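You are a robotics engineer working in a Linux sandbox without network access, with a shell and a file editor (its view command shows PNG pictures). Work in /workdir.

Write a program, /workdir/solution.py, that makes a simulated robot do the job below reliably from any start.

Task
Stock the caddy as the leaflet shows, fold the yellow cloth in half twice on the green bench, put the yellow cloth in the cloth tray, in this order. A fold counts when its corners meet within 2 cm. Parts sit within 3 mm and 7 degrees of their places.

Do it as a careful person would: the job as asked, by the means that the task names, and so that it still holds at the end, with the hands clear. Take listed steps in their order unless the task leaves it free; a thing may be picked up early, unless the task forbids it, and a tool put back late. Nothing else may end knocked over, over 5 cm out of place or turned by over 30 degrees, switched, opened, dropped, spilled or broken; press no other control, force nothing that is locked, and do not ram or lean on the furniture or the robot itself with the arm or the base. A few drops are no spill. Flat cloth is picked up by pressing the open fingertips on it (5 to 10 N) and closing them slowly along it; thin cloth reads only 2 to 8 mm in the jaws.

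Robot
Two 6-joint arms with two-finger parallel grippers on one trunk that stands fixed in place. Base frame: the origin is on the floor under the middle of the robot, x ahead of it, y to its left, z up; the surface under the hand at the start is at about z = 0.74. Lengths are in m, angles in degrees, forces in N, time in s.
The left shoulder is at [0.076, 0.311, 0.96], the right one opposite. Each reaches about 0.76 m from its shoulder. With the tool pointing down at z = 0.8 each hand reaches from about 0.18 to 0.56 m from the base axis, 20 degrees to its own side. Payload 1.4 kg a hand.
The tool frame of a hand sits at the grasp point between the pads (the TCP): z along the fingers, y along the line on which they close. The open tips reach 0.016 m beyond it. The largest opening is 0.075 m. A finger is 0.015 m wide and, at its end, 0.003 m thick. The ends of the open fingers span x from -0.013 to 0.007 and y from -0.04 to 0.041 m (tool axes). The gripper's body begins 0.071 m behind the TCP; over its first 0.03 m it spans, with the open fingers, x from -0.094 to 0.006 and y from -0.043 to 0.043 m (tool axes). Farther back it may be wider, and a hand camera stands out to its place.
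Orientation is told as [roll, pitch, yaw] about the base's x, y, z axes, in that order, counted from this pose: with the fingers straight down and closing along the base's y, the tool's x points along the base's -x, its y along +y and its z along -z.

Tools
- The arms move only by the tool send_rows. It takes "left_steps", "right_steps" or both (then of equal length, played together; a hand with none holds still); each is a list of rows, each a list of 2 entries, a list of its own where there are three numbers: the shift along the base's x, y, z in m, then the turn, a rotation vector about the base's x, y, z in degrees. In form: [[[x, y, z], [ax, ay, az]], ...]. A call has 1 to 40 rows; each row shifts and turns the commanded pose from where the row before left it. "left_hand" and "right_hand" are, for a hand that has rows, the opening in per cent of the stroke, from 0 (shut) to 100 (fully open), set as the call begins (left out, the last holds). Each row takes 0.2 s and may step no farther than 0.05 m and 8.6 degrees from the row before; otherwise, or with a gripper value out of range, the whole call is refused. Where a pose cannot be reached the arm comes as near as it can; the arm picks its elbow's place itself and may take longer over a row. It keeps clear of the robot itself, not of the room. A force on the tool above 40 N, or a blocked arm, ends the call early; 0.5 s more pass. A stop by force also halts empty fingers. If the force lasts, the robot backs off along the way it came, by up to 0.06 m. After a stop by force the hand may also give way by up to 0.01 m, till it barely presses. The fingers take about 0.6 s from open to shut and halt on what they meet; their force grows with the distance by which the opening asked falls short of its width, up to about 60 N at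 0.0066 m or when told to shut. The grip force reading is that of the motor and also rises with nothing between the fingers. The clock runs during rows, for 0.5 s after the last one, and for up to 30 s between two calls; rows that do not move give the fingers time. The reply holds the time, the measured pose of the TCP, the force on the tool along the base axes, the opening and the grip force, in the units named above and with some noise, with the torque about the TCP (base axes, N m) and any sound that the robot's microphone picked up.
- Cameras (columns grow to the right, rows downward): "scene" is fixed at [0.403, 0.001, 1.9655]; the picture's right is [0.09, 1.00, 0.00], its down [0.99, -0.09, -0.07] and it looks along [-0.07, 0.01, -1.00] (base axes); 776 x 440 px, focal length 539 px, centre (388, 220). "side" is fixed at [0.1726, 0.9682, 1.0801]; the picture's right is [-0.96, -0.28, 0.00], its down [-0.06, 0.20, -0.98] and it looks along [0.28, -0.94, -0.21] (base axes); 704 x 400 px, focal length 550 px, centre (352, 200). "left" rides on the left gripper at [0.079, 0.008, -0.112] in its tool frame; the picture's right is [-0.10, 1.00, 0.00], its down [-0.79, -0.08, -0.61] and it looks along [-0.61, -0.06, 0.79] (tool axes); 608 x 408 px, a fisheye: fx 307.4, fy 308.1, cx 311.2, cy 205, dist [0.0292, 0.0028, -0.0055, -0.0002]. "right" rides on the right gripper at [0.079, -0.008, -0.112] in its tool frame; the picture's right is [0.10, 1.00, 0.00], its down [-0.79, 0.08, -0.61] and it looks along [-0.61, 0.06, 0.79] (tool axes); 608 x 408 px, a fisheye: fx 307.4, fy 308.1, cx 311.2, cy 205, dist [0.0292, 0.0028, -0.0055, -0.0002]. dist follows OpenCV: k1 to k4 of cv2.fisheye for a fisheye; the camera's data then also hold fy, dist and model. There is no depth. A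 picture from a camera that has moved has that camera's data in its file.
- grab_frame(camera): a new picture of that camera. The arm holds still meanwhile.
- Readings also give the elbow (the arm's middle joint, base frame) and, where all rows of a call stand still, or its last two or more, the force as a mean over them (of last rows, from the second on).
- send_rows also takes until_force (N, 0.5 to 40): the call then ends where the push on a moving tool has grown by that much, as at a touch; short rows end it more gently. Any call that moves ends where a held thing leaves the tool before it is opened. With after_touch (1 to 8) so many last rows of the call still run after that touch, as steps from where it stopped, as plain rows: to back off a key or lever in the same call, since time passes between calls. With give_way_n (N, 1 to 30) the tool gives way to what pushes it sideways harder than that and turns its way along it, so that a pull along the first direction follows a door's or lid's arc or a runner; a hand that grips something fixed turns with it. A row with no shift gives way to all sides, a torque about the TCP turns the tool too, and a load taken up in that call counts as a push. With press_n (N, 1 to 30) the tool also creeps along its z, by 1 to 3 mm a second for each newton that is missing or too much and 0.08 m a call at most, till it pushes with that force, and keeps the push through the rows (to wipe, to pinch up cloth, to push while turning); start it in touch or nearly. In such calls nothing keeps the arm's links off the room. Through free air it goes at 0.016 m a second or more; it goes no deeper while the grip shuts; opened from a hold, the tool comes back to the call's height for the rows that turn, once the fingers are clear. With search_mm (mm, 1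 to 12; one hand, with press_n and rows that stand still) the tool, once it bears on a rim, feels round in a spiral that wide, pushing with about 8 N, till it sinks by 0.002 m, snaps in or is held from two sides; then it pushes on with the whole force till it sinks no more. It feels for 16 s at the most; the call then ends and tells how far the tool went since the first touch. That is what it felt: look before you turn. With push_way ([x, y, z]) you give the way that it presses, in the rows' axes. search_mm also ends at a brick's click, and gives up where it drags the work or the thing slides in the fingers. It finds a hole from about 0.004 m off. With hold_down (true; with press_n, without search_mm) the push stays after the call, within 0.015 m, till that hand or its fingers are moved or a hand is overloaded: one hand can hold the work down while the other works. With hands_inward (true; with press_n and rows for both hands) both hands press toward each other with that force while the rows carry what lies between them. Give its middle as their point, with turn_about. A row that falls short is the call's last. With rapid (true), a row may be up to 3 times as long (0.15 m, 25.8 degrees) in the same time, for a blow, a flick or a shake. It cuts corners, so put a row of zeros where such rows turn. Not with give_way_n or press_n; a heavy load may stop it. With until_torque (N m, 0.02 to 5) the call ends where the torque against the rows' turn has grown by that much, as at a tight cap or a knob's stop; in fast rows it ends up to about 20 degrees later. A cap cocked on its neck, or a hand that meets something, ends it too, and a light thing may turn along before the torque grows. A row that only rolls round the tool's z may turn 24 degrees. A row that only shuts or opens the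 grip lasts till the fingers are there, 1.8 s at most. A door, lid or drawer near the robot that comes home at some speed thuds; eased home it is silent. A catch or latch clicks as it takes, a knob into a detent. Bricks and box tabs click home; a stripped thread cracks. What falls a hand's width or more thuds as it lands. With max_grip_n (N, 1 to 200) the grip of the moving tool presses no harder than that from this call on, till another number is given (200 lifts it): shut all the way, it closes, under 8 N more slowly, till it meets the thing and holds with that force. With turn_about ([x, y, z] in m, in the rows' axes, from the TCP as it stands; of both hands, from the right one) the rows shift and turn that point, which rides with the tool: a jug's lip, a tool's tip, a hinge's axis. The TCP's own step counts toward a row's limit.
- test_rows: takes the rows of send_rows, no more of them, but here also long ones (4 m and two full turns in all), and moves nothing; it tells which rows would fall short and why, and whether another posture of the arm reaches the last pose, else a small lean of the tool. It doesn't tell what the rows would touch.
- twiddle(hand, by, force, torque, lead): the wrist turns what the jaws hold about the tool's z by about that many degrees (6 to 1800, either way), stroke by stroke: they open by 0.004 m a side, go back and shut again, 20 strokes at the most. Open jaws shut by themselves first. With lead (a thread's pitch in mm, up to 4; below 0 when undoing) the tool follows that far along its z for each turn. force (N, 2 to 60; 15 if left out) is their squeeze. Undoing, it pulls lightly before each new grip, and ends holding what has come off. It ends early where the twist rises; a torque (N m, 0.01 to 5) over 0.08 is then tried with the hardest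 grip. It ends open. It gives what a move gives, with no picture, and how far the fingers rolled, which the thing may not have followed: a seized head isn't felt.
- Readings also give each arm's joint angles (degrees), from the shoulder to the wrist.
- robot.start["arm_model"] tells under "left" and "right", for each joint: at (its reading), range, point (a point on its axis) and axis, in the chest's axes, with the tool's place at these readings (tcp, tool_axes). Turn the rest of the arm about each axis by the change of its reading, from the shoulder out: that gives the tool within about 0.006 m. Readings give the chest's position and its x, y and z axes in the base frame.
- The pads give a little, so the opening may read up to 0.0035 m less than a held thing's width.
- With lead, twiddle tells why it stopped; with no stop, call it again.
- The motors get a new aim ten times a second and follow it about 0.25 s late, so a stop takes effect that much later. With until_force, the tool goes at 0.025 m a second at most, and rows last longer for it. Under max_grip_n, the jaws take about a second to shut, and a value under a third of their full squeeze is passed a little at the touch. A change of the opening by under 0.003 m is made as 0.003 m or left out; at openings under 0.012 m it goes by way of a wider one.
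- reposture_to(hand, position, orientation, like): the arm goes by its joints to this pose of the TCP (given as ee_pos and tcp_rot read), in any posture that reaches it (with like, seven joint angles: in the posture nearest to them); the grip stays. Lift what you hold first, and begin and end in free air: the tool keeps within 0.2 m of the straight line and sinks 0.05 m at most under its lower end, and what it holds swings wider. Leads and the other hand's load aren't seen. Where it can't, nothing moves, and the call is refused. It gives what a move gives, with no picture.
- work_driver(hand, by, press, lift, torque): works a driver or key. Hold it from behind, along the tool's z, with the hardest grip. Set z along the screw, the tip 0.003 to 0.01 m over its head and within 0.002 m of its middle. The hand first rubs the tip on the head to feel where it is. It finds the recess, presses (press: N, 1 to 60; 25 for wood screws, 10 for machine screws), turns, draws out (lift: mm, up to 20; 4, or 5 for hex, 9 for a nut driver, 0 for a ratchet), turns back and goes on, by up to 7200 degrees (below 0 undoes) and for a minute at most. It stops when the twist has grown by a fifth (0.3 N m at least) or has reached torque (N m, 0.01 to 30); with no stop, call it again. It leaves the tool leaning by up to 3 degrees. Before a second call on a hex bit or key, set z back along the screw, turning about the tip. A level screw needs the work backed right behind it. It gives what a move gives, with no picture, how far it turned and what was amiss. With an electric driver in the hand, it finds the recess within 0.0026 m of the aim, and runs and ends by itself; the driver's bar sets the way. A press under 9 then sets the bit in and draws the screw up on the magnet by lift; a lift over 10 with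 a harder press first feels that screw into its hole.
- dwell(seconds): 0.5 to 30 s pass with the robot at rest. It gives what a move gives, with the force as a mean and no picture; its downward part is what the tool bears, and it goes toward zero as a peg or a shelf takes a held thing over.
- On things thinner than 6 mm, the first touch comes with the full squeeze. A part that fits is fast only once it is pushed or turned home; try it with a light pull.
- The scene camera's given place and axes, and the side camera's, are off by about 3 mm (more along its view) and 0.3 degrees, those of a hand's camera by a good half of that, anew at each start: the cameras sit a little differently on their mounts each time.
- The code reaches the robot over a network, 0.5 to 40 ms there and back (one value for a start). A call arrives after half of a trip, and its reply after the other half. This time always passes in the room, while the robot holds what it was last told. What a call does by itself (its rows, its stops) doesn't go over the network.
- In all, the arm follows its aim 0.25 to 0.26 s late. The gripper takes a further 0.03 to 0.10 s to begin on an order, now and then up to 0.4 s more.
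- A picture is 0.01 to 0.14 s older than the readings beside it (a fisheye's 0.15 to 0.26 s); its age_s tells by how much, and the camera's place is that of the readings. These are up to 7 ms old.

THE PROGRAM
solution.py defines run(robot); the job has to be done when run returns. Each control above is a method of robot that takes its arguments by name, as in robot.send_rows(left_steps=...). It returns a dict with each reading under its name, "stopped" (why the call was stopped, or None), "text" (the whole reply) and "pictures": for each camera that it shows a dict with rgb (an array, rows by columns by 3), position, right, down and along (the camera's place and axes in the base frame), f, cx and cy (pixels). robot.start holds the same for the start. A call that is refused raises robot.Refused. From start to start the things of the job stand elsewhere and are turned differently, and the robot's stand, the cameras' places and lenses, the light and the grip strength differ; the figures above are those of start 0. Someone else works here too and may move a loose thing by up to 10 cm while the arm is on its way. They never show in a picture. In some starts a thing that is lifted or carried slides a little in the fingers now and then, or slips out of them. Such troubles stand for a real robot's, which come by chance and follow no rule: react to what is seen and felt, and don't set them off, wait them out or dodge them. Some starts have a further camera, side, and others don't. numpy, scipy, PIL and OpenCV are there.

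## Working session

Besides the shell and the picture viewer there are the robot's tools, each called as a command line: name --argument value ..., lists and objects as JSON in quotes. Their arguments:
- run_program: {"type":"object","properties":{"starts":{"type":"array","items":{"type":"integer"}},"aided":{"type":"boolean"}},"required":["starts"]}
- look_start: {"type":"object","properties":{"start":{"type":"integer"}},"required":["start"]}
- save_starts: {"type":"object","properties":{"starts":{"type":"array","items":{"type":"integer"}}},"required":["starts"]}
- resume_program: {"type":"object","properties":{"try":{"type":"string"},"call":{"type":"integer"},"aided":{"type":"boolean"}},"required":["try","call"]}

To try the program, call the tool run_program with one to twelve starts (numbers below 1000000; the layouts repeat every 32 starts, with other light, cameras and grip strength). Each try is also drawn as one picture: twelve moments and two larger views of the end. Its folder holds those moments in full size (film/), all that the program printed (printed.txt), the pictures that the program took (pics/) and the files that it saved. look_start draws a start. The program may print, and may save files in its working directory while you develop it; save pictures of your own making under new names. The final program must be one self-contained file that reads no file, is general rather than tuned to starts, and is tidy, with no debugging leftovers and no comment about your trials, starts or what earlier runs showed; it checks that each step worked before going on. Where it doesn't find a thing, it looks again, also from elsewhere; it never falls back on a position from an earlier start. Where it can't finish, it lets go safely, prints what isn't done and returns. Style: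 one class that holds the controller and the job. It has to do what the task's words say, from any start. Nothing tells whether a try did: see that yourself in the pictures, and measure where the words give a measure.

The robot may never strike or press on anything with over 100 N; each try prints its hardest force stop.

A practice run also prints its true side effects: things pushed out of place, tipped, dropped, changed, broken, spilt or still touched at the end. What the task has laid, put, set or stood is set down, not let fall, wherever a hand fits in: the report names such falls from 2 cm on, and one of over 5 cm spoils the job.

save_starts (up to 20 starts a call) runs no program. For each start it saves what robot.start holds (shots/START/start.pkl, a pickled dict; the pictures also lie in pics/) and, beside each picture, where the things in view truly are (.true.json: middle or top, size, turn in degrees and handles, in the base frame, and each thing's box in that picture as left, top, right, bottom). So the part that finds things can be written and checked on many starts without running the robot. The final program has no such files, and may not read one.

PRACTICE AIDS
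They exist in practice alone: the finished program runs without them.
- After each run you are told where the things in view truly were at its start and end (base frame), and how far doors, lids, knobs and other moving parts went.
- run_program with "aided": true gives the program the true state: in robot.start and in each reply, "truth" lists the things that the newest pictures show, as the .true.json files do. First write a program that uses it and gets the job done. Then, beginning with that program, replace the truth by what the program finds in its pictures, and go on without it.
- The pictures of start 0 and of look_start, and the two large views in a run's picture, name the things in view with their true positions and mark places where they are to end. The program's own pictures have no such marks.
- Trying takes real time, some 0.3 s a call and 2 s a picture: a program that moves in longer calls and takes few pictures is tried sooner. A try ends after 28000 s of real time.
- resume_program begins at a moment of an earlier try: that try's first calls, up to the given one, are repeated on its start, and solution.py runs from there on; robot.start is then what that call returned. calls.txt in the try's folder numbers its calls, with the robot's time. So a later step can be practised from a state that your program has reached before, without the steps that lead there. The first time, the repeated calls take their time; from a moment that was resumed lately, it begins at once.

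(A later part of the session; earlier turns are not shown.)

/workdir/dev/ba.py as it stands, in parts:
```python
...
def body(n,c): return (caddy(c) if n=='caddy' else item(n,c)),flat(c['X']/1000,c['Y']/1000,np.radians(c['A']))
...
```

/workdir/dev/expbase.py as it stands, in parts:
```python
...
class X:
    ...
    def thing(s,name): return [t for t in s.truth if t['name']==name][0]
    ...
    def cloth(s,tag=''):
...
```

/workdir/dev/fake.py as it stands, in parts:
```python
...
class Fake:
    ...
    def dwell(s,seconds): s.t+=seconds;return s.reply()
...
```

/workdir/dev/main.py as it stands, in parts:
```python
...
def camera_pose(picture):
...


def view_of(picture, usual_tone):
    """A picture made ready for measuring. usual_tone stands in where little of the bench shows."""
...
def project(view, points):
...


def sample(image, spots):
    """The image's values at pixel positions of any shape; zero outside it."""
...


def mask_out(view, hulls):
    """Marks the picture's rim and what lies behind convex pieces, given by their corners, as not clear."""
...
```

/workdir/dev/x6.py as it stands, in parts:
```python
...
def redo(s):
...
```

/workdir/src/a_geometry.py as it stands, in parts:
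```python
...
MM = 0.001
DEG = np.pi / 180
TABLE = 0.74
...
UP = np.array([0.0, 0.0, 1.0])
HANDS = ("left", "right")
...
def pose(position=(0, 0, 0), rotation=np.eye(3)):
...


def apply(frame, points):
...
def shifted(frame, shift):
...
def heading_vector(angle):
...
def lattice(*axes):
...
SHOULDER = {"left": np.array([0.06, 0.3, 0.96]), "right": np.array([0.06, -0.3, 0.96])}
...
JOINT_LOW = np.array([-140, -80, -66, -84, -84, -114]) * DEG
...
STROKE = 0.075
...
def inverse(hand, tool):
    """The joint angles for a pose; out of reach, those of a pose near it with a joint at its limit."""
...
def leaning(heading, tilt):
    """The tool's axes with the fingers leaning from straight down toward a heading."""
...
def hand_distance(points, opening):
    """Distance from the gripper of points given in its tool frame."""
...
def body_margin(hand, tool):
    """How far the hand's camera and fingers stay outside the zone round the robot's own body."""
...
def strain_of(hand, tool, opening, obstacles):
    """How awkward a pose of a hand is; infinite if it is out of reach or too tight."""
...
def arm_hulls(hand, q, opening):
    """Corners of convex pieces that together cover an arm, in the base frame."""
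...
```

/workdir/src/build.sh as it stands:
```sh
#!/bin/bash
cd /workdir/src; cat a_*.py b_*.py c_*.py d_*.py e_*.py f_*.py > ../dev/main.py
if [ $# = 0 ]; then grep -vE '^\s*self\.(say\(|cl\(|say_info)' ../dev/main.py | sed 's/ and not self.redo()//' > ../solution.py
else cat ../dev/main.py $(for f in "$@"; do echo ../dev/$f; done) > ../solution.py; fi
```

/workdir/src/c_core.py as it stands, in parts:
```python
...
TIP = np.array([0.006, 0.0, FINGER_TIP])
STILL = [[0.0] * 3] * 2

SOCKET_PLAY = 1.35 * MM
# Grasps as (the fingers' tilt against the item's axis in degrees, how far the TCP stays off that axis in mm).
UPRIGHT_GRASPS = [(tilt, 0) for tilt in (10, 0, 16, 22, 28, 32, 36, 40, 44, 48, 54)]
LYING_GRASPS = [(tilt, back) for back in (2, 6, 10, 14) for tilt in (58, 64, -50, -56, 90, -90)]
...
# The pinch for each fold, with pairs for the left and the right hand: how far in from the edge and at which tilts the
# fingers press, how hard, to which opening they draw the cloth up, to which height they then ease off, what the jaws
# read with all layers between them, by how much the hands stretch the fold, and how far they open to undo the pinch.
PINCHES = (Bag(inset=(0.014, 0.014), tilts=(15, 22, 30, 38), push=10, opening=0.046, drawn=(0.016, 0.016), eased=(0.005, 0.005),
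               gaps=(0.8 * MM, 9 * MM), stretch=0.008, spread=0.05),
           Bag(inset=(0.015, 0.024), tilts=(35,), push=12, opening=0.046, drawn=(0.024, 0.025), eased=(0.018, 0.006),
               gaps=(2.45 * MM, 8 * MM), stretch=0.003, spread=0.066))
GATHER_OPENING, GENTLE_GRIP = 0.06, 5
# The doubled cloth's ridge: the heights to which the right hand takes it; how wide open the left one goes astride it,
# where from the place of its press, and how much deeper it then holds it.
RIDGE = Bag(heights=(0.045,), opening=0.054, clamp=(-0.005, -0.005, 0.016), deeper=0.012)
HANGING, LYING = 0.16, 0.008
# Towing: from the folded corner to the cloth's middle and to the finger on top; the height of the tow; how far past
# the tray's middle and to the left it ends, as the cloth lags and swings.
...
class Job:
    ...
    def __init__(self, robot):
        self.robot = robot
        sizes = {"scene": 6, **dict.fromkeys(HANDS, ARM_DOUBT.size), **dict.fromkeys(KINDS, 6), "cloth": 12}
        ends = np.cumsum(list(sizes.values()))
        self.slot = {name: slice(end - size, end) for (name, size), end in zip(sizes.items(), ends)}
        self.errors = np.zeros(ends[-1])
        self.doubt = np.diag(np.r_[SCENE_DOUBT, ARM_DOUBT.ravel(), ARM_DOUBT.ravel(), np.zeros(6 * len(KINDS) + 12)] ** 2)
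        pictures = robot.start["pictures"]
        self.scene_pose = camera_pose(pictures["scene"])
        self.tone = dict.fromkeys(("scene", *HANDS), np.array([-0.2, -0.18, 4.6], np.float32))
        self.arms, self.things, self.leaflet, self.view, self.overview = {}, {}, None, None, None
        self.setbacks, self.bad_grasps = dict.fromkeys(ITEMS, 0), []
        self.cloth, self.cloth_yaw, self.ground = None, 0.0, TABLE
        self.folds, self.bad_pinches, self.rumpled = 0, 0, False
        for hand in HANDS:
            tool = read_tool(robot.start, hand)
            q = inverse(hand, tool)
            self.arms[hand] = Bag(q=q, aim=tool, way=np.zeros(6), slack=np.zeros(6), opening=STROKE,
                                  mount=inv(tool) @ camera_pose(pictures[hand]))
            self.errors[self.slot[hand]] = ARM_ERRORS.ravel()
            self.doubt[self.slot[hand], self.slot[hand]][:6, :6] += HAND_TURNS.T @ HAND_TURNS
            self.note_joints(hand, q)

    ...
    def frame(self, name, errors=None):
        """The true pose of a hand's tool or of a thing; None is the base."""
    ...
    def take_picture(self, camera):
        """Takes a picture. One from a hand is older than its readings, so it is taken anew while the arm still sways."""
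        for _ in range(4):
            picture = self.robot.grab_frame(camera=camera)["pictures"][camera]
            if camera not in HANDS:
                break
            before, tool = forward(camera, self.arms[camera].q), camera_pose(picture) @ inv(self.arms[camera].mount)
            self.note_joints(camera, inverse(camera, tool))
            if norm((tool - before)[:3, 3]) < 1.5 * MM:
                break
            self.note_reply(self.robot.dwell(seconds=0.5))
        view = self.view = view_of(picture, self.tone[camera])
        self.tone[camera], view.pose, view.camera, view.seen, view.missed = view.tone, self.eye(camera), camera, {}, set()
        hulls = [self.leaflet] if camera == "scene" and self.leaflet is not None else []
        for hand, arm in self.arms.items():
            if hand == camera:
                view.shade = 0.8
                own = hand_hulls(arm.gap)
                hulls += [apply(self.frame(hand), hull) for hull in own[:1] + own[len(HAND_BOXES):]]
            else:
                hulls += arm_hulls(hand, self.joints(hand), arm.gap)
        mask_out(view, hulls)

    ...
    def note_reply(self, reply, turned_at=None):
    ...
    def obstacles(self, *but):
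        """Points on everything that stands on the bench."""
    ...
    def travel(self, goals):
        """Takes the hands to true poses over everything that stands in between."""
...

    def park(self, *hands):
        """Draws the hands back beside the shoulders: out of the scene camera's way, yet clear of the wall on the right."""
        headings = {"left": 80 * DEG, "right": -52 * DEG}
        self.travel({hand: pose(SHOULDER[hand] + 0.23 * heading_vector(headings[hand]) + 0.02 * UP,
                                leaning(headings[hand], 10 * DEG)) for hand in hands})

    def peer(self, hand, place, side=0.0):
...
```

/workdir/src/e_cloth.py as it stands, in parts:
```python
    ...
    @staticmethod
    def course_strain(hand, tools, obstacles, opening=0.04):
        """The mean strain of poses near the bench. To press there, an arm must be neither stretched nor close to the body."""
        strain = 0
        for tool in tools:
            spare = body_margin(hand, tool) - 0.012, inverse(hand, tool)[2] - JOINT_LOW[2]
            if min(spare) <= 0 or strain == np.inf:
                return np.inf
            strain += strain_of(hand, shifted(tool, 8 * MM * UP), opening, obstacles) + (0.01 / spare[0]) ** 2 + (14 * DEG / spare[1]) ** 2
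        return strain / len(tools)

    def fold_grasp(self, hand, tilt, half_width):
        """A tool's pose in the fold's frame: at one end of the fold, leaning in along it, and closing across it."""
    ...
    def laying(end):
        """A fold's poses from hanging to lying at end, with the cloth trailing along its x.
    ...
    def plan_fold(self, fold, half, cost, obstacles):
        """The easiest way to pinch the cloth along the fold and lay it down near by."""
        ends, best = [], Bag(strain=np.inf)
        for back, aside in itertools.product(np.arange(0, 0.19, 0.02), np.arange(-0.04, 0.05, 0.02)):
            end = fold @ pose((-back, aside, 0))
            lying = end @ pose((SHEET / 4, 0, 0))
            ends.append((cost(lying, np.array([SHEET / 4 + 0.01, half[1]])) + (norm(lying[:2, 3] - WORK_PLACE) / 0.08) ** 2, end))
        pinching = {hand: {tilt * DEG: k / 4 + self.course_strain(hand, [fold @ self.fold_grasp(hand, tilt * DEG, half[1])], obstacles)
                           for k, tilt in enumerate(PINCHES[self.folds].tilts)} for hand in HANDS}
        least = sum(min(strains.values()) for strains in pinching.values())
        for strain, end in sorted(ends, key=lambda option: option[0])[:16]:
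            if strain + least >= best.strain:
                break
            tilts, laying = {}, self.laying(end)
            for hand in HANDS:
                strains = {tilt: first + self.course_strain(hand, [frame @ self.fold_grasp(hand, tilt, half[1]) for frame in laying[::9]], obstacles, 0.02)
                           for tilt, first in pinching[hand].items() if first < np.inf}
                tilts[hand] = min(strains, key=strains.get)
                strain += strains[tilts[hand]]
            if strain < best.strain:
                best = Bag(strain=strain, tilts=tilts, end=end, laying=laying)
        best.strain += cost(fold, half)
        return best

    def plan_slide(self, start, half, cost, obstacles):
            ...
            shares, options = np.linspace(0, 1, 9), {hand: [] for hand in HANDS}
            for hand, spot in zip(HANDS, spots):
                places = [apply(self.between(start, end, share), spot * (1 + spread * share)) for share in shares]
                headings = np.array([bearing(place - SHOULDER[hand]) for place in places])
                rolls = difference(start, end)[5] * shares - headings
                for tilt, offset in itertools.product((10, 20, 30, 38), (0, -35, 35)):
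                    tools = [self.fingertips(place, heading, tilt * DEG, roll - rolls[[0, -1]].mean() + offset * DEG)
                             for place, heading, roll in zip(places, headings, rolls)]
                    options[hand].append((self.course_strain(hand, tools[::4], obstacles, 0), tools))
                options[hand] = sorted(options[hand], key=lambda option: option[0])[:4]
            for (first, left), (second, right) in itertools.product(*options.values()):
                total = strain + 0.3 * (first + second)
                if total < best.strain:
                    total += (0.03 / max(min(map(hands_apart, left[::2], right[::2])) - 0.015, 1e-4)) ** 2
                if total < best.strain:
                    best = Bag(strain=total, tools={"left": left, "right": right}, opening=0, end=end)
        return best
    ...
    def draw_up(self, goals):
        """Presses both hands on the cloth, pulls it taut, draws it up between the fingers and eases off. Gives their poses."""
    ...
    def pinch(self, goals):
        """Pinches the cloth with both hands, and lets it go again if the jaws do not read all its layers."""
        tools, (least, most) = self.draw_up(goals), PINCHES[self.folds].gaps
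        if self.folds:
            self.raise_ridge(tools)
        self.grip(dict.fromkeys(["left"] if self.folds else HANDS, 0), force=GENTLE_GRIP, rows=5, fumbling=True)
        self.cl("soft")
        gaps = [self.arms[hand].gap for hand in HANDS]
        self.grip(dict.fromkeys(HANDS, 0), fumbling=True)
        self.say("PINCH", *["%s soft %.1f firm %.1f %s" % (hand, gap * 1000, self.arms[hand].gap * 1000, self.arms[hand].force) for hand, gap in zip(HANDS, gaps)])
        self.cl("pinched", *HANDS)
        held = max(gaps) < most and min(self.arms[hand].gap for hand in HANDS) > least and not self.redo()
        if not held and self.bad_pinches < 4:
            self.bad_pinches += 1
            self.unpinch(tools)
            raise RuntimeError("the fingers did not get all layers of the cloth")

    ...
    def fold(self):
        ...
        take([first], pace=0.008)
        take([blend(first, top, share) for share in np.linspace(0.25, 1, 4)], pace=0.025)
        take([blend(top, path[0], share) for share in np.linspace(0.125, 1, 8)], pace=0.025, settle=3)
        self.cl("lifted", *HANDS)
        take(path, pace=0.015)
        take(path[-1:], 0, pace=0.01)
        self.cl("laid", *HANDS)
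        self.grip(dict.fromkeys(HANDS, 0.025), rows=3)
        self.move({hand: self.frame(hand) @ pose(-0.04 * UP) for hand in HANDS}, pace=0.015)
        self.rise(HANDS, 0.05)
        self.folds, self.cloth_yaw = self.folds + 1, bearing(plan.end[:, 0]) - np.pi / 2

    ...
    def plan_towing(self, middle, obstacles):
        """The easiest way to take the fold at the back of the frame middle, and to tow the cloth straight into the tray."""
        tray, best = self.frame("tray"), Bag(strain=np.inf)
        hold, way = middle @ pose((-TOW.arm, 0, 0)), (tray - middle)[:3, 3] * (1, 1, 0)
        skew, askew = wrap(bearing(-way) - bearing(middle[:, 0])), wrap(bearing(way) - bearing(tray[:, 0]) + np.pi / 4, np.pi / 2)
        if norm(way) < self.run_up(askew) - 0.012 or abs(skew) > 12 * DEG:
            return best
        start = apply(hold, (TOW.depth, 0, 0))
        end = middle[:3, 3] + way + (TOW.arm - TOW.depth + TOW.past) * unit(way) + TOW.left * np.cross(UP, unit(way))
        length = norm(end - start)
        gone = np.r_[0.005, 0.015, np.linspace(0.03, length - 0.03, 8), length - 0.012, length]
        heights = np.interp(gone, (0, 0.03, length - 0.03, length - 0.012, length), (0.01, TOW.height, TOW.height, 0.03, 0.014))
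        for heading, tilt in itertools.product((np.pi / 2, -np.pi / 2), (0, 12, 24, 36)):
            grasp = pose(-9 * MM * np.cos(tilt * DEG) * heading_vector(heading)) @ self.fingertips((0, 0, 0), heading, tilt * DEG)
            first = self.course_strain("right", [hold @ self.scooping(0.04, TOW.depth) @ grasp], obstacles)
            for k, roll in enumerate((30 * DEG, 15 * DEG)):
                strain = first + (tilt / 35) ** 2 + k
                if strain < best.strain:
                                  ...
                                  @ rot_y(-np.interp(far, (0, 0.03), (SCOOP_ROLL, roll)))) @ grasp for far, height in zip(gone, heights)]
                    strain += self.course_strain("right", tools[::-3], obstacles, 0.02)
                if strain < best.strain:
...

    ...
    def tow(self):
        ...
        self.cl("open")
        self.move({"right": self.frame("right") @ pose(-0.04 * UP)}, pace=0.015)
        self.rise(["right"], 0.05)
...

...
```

```bash
cd /workdir/src; cp c_core.py ../dev/c_core_55.txt; cp e_cloth.py ../dev/e_cloth_55.txt; cp a_geometry.py ../dev/a_geometry_55.txt; python - <<'E'
def sub(f,a,b):
    s=open(f).read(); assert s.count(a)==1,(f,a,s.count(a)); open(f,'w').write(s.replace(a,b))
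# parking
sub('c_core.py','''        """Draws the hands back beside the shoulders: out of the scene camera's way, yet clear of the wall on the right."""
        headings = {"left": 80 * DEG, "right": -52 * DEG}
        self.travel({hand: pose(SHOULDER[hand] + 0.23 * heading_vector(headings[hand]) + 0.02 * UP,
                                leaning(headings[hand], 10 * DEG)) for hand in hands})
''','''        self.travel({hand: self.arms[hand].parked for hand in hands})
''')
sub('c_core.py','''    def park(self, *hands):
''','''    def parking(self, hand, picture):
        """The pose beside its shoulder in which an arm is best out of the way of the camera that took this picture."""
        def hiding(tool):
            view = view_of(picture, self.tone["scene"])
            mask_out(view, arm_hulls(hand, inverse(hand, tool), STROKE))
            return int(20 * (1 - sample(view.clear, project(view, WORK_AREA)).mean()))

        return min((pose(SHOULDER[hand] + 0.23 * heading_vector(heading * DEG) + 0.02 * UP, leaning(heading * DEG, 10 * DEG))
                    for heading in PARKING[hand]), key=hiding)

    def park(self, *hands):
''')
sub('c_core.py','''                                  mount=inv(tool) @ camera_pose(pictures[hand]))''','''                                  mount=inv(tool) @ camera_pose(pictures[hand]), parked=self.parking(hand, pictures["scene"]))''')
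sub('c_core.py','''STILL = [[0.0] * 3] * 2
''','''STILL = [[0.0] * 3] * 2
# The headings at which an arm may rest, the right one clear of the wall, and the part of the bench to be kept in view.
PARKING = {"left": (80, 100, 120), "right": (-52,)}
WORK_AREA = lattice(np.arange(0.24, 0.66, 0.02), np.arange(-0.4, 0.55, 0.02), [TABLE])
''')
sub('c_core.py','''                break
            self.note_reply(self.robot.dwell(seconds=0.5))
        view = self.view''','''                break
            self.robot.dwell(seconds=0.5)
        view = self.view''')
# ridge
sub('c_core.py','RIDGE = Bag(heights=(0.045,),','RIDGE = Bag(heights=(0.057, 0.036),')
sub('c_core.py','''# fingers press, how hard, to which opening they draw the cloth up, to which height they then ease off, what the jaws
# read with all layers between them, by how much the hands stretch the fold, and how far they open to undo the pinch.''',
'''# fingers press, how hard, to which opening they draw the cloth up, to which height they then ease off, the least that the
# jaws read with all layers between them, by how much the hands stretch the fold, and how far they open to undo the pinch.''')
sub('c_core.py','gaps=(0.8 * MM, 9 * MM)','least=(0.8 * MM, 0.8 * MM)')
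sub('c_core.py','gaps=(2.45 * MM, 8 * MM)','least=(3.05 * MM, 1.5 * MM)')
sub('c_core.py','''GATHER_OPENING, GENTLE_GRIP = 0.06, 5
# The doubled cloth's ridge: the heights to which the right hand takes it; how wide open the left one goes astride it,
# where from the place of its press, and how much deeper it then holds it.''','''# The opening of the hand that slides the folded cloth; a squeeze that lets cloth glide; what it reads on bunched cloth.
SLIDING_OPENING, GENTLE_GRIP, BUNCHED = 0.06, 5, 8.5 * MM
# The doubled cloth's ridge: the heights to which the right hand first draws it and then lets it settle; how wide open the
# left one goes astride it, where from the place of its press, and how much deeper it then holds it.''')
s=open('e_cloth.py').read().replace('GATHER_OPENING','SLIDING_OPENING');open('e_cloth.py','w').write(s)
sub('e_cloth.py','''        tools, (least, most) = self.draw_up(goals), PINCHES[self.folds].gaps
''','''        tools = self.draw_up(goals)
''')
sub('e_cloth.py','''held = max(gaps) < most and min(self.arms[hand].gap for hand in HANDS) > least and not self.redo()''',
'''held = max(gaps) < BUNCHED and all(self.arms[hand].gap > least for hand, least in zip(HANDS, PINCHES[self.folds].least)) and not self.redo()''')
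# clearance all along
sub('e_cloth.py','''    def course_strain(hand, tools, obstacles, opening=0.04):
        """The mean strain of poses near the bench. To press there, an arm must be neither stretched nor close to the body."""
        strain = 0
        for tool in tools:
            spare = body_margin(hand, tool) - 0.012, inverse(hand, tool)[2] - JOINT_LOW[2]
            if min(spare) <= 0 or strain == np.inf:
                return np.inf
            strain += strain_of(hand, shifted(tool, 8 * MM * UP), opening, obstacles) + (0.01 / spare[0]) ** 2 + (14 * DEG / spare[1]) ** 2
        return strain / len(tools)
''','''    def course_strain(hand, tools, obstacles, opening=0.04, every=1):
        """The strain of a way near the bench: the mean of some of its poses, and more if any of them is near a tall thing.

        To press on the bench, an arm must be neither stretched nor close to the body.
        """
        strain = 0
        for tool in tools[::every]:
            spare = body_margin(hand, tool) - 0.012, inverse(hand, tool)[2] - JOINT_LOW[2]
            if min(spare) <= 0 or strain == np.inf:
                return np.inf
            strain += strain_of(hand, shifted(tool, 8 * MM * UP), opening, obstacles) + (0.01 / spare[0]) ** 2 + (14 * DEG / spare[1]) ** 2
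        tall = obstacles[obstacles[:, 2] > TABLE + 0.05][::2]
        passed = np.concatenate([apply(inv(tool), tall) for tool in tools])
        room = hand_distance(passed[norm(passed + 0.09 * UP, axis=1) < 0.17], opening).min(initial=1)
        return strain / len(tools[::every]) + (12 * MM / max(room - 4 * MM, 1e-5)) ** 2
''')
sub('e_cloth.py','''                strains = {tilt: first + self.course_strain(hand, [frame @ self.fold_grasp(hand, tilt, half[1]) for frame in laying[::9]], obstacles, 0.02)
                           for tilt, first in pinching[hand].items() if first < np.inf}
''','''                ways = {tilt: [frame @ self.fold_grasp(hand, tilt, half[1]) for frame in laying] for tilt in pinching[hand]}
                strains = {tilt: first + self.course_strain(hand, ways[tilt] + [ways[tilt][-1] @ WITHDRAWN], obstacles, 0.02, 9)
                           for tilt, first in pinching[hand].items() if first < np.inf}
''')
sub('e_cloth.py','self.course_strain(hand, tools[::4], obstacles, 0)','self.course_strain(hand, tools, obstacles, 0, 4)')
sub('e_cloth.py','self.course_strain("right", tools[::-3], obstacles, 0.02)','self.course_strain("right", tools, obstacles, 0.02, -3)')
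sub('e_cloth.py','self.course_strain("right", tools[::-2], obstacles, SLIDING_OPENING)','self.course_strain("right", tools, obstacles, SLIDING_OPENING, 2)')
sub('e_cloth.py','self.frame(hand) @ pose(-0.04 * UP) for hand in HANDS','self.frame(hand) @ WITHDRAWN for hand in HANDS')
sub('e_cloth.py','self.frame("right") @ pose(-0.04 * UP)','self.frame("right") @ WITHDRAWN')
sub('c_core.py','HANGING, LYING = 0.16, 0.008\n','HANGING, LYING, WITHDRAWN = 0.16, 0.008, pose(-0.04 * UP)\n')
E
cat ../dev/xb.py; cat ../dev/xa.py; cat ../dev/fake.py; grep -n "GATHER\|gaps" ../dev/dbg.py ../dev/x6.py
```

```text
def pinch(s,goals):
    if s.folds:
        k=s.trial=getattr(s,'trial',-1)+1
        T=P.get('trials',[{}]);vars(RIDGE).update(RID0);vars(RIDGE).update(T[min(k,len(T)-1)]);P['redo']=int(k<len(T)-1)
        if k<len(T): s.bad_pinches=0
        s.say('TRIAL',k,vars(RIDGE))
    return Job.pinch(s,goals)
RID0=dict(vars(RIDGE))
Dbg.pinch=pinch
PICK=None

def sc(s):
    if not P.get('skip'):
        try: Job.stock_caddy(s)
        finally: sock(s)
    else:
        s.look_from_above()
        for side in (.45,0,-.45): s.peer('left',s.frame('caddy')[:3,3],side)
        s.peer('left',s.frame('air blower' if 'air blower' in s.things else 'caddy')[:3,3])
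Dbg.stock_caddy=sc
def stow(s):
    if P.get('stop'): s.cl('FOLD2');raise KeyboardInterrupt
    Job.stow_cloth(s)
Dbg.stow_cloth=stow
def experiment(j):
    tt=[t for t in j.robot.start.get('truth') or [] if t['name']=='cloth tray' and 'top' in t];V=VARS[PICK(tt[0]['top']) if tt and PICK else int(round(abs(j.scene_pose[:3,3]).sum()*1e4))%len(VARS)];P.update(V);exec(V.get('do',''),globals());note('VAR',V);RES.append(V.get('name',''))
    try: j.work()
    except KeyboardInterrupt: pass
    finally: _print(*RES,'t%.0f'%j.robot.time);note('RES',*RES)
# dry run with a fake robot: catches slips of the pen only
import sys,geo,numpy as np
exec(open('../solution.py').read())
class Fake:
    class Refused(Exception): pass
    def __init__(s,i):
        s.start=geo.load(i);s.T={h:read_tool(s.start,h) for h in HANDS};s.g=dict.fromkeys(HANDS,.075);s.t=0
        s.m={h:inv(s.T[h])@camera_pose(s.start['pictures'][h]) for h in HANDS};s.truth=[dict(v,name=k) for k,v in geo.truth(i).items()]
    def reply(s,**k):
        r=dict(stopped=None,text='',time=s.t,truth=s.truth,**k)
        for h in HANDS:
            T=forward(h,inverse(h,s.T[h]));r[h+'_ee_pos']=T[:3,3];r[h+'_tcp_rot']=Rotation.from_matrix(T[:3,:3]@FINGERS_DOWN).as_euler('xyz',degrees=True);r[h+'_finger_gap']=s.g[h];r[h+'_ft_force']=[0,0,0];r[h+'_grip_force']=0
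        return r
    def send_rows(s,**k):
        assert set(k)<={'left_steps','right_steps','left_hand','right_hand','max_grip_n','until_force','press_n','search_mm','push_way'},k
        assert len({len(k[h+'_steps']) for h in HANDS if h+'_steps' in k})==1
        for h in HANDS:
            for d,w in k.get(h+'_steps',[]):
                assert norm(d)<=.05 and norm(w)<=8.6,(d,w)
                s.T[h]=pose(s.T[h][:3,3]+d,turn(np.array(w)*DEG)@s.T[h][:3,:3])
            if h+'_hand' in k: assert 0<=k[h+'_hand']<=100;s.g[h]=max(getattr(s,'least',.004),k[h+'_hand']*.00075)
        s.t+=.5+.2*len(k.get('left_steps') or k['right_steps']);return s.reply()
    def reposture_to(s,hand,position,orientation): s.T[hand]=pose(position,Rotation.from_euler('xyz',orientation,degrees=True).as_matrix()@FINGERS_DOWN);return s.reply()
    def dwell(s,seconds): s.t+=seconds;return s.reply()
    def grab_frame(s,camera):
        p=dict(s.start['pictures'][camera])
        if camera in HANDS:
            E=forward(camera,inverse(camera,s.T[camera]))@s.m[camera];p.update(position=E[:3,3],right=E[:3,0],down=E[:3,1],along=E[:3,2],rgb=p['rgb']*0+60)
        return s.reply(pictures={camera:p})
if __name__=='__main__':
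    if 'Dbg' in globals():
        def sv(s):
            s.look_from_above();a,b=((.148,.148),(.148,.072),(.072,.072))[s.folds]
            f=pose((.44,-.03,TABLE),rot_z(s.cloth_yaw)) if s.ground==TABLE else pose(s.frame('tray')[:3,3],rot_z(s.cloth_yaw))
            if s.folds==2 and s.ground==TABLE and hasattr(s,'slid'): f=pose(s.slid[:3,3],rot_z(s.cloth_yaw))
            s.place_cloth(apply(f,[(-a,-b,0),(a,-b,0),(a,b,0),(-a,b,0)]),.01);return s.corners()
        Dbg.survey_cloth=sv
        def sl(s,p):
            Job.slide_cloth(s,p)
            if s.folds==2: s.slid=p.end
        Dbg.slide_cloth=sl
        room_map=lambda *a:(lambda p:(np.array([.395,.605])-abs(p[...,:2]-(.63,0))).min(-1))
        def lk(s,c):
            if c=='scene' and not s.things: return Job.look(s,c)
            if c=='scene' or s.view is None: s.take_picture(c)
            s.view.seen={n:Bag(quality=.8,edges=.8) for n in s.things}
            if c=='left':
                for n in s.children("left"): s.loosen(n,s.sliding_doubt(n,MM,DEG));s.things[n].quality=.8
            return set(s.things)
        Dbg.look=lk;Dbg.sight_cloth=lambda s:set()
        def fd(s,n,*a,**k):
            t=s.robot.r.truth;t=[x for x in t if x['name']==TN[n]][0];m=t.get('centre',t.get('top'))
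            if n in('caddy','tray') and Job.find(s,n): return True
            s.enter(n,None,pose((m[0],m[1],TABLE),rot_z(t.get('yaw',0)*DEG)),np.eye(6)*1e-6);return True
        Dbg.find=fd
        _pk=Dbg.pick
        def pk(s,n,g): s.robot.r.least=s.width(n,g);return _pk(s,n,g)
        Dbg.pick=pk
        _lg=Dbg.let_go
        def lg(s,*a): s.robot.r.least=.004;return _lg(s,*a)
        Dbg.let_go=lg
        if 0: Dbg.obstacles=lambda s,*a:apply(s.frame('tray'),TRAY.points) if 'tray' in s.things else np.zeros((1,3))
    import os;os.chdir('/tmp');r=Fake(int(sys.argv[1]));run(r);print('sim time',r.t)
```

```bash
cd /workdir/src; cat > ../dev/v_.py <<'E'

VARS=[dict(name='A')]
E
./build.sh dbg.py x6.py xa.py v_.py; cd ../dev; (time OMP_NUM_THREADS=1 timeout 280 python fake.py 29) 2>&1 | tail -8 | cut -c1-250; grep -n "HERE\|SLIDE\|PLAN" /tmp/log.txt | cut -c1-120
```

```text
A SOCK tis 275 z-10 t0 dro 240 z-10 t0 air 304 z-10 t0 fin 310 z-10 t0 swa 162 z-10 t0 ins 249 z-10 t0 FOLD2 408 LAUNCH 408 TRAY 408 t392

real	0m10.205s
user	0m9.840s
sys	0m0.187s
166:[112 200] HERE 3.8 [440. -30.] 0 [296. 296.]
167:[112 200] PLAN 3.8 [380. -30.] [15, 15]
199:[136 250] HERE inf [440. -30.] -90 [296. 144.]
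200:[136 250] SLIDE 5.2 [440. -20.] -10
210:[144 277] HERE 4.1 [440. -30.] -10 [296. 144.]
211:[144 277] PLAN 4.1 [384.4   0.1] [35, 35]
252:[175 340] HERE inf [442.6 -28.2] 35
253:[175 340] SLIDE 3.8 [ 600.6 -120.4] 76
262:[182 361] HERE 2.0 [ 601.4 -117.3] 76
263:[182 361] PLAN3 2.0 (0, 10, 273, -2, 24, 30)
```

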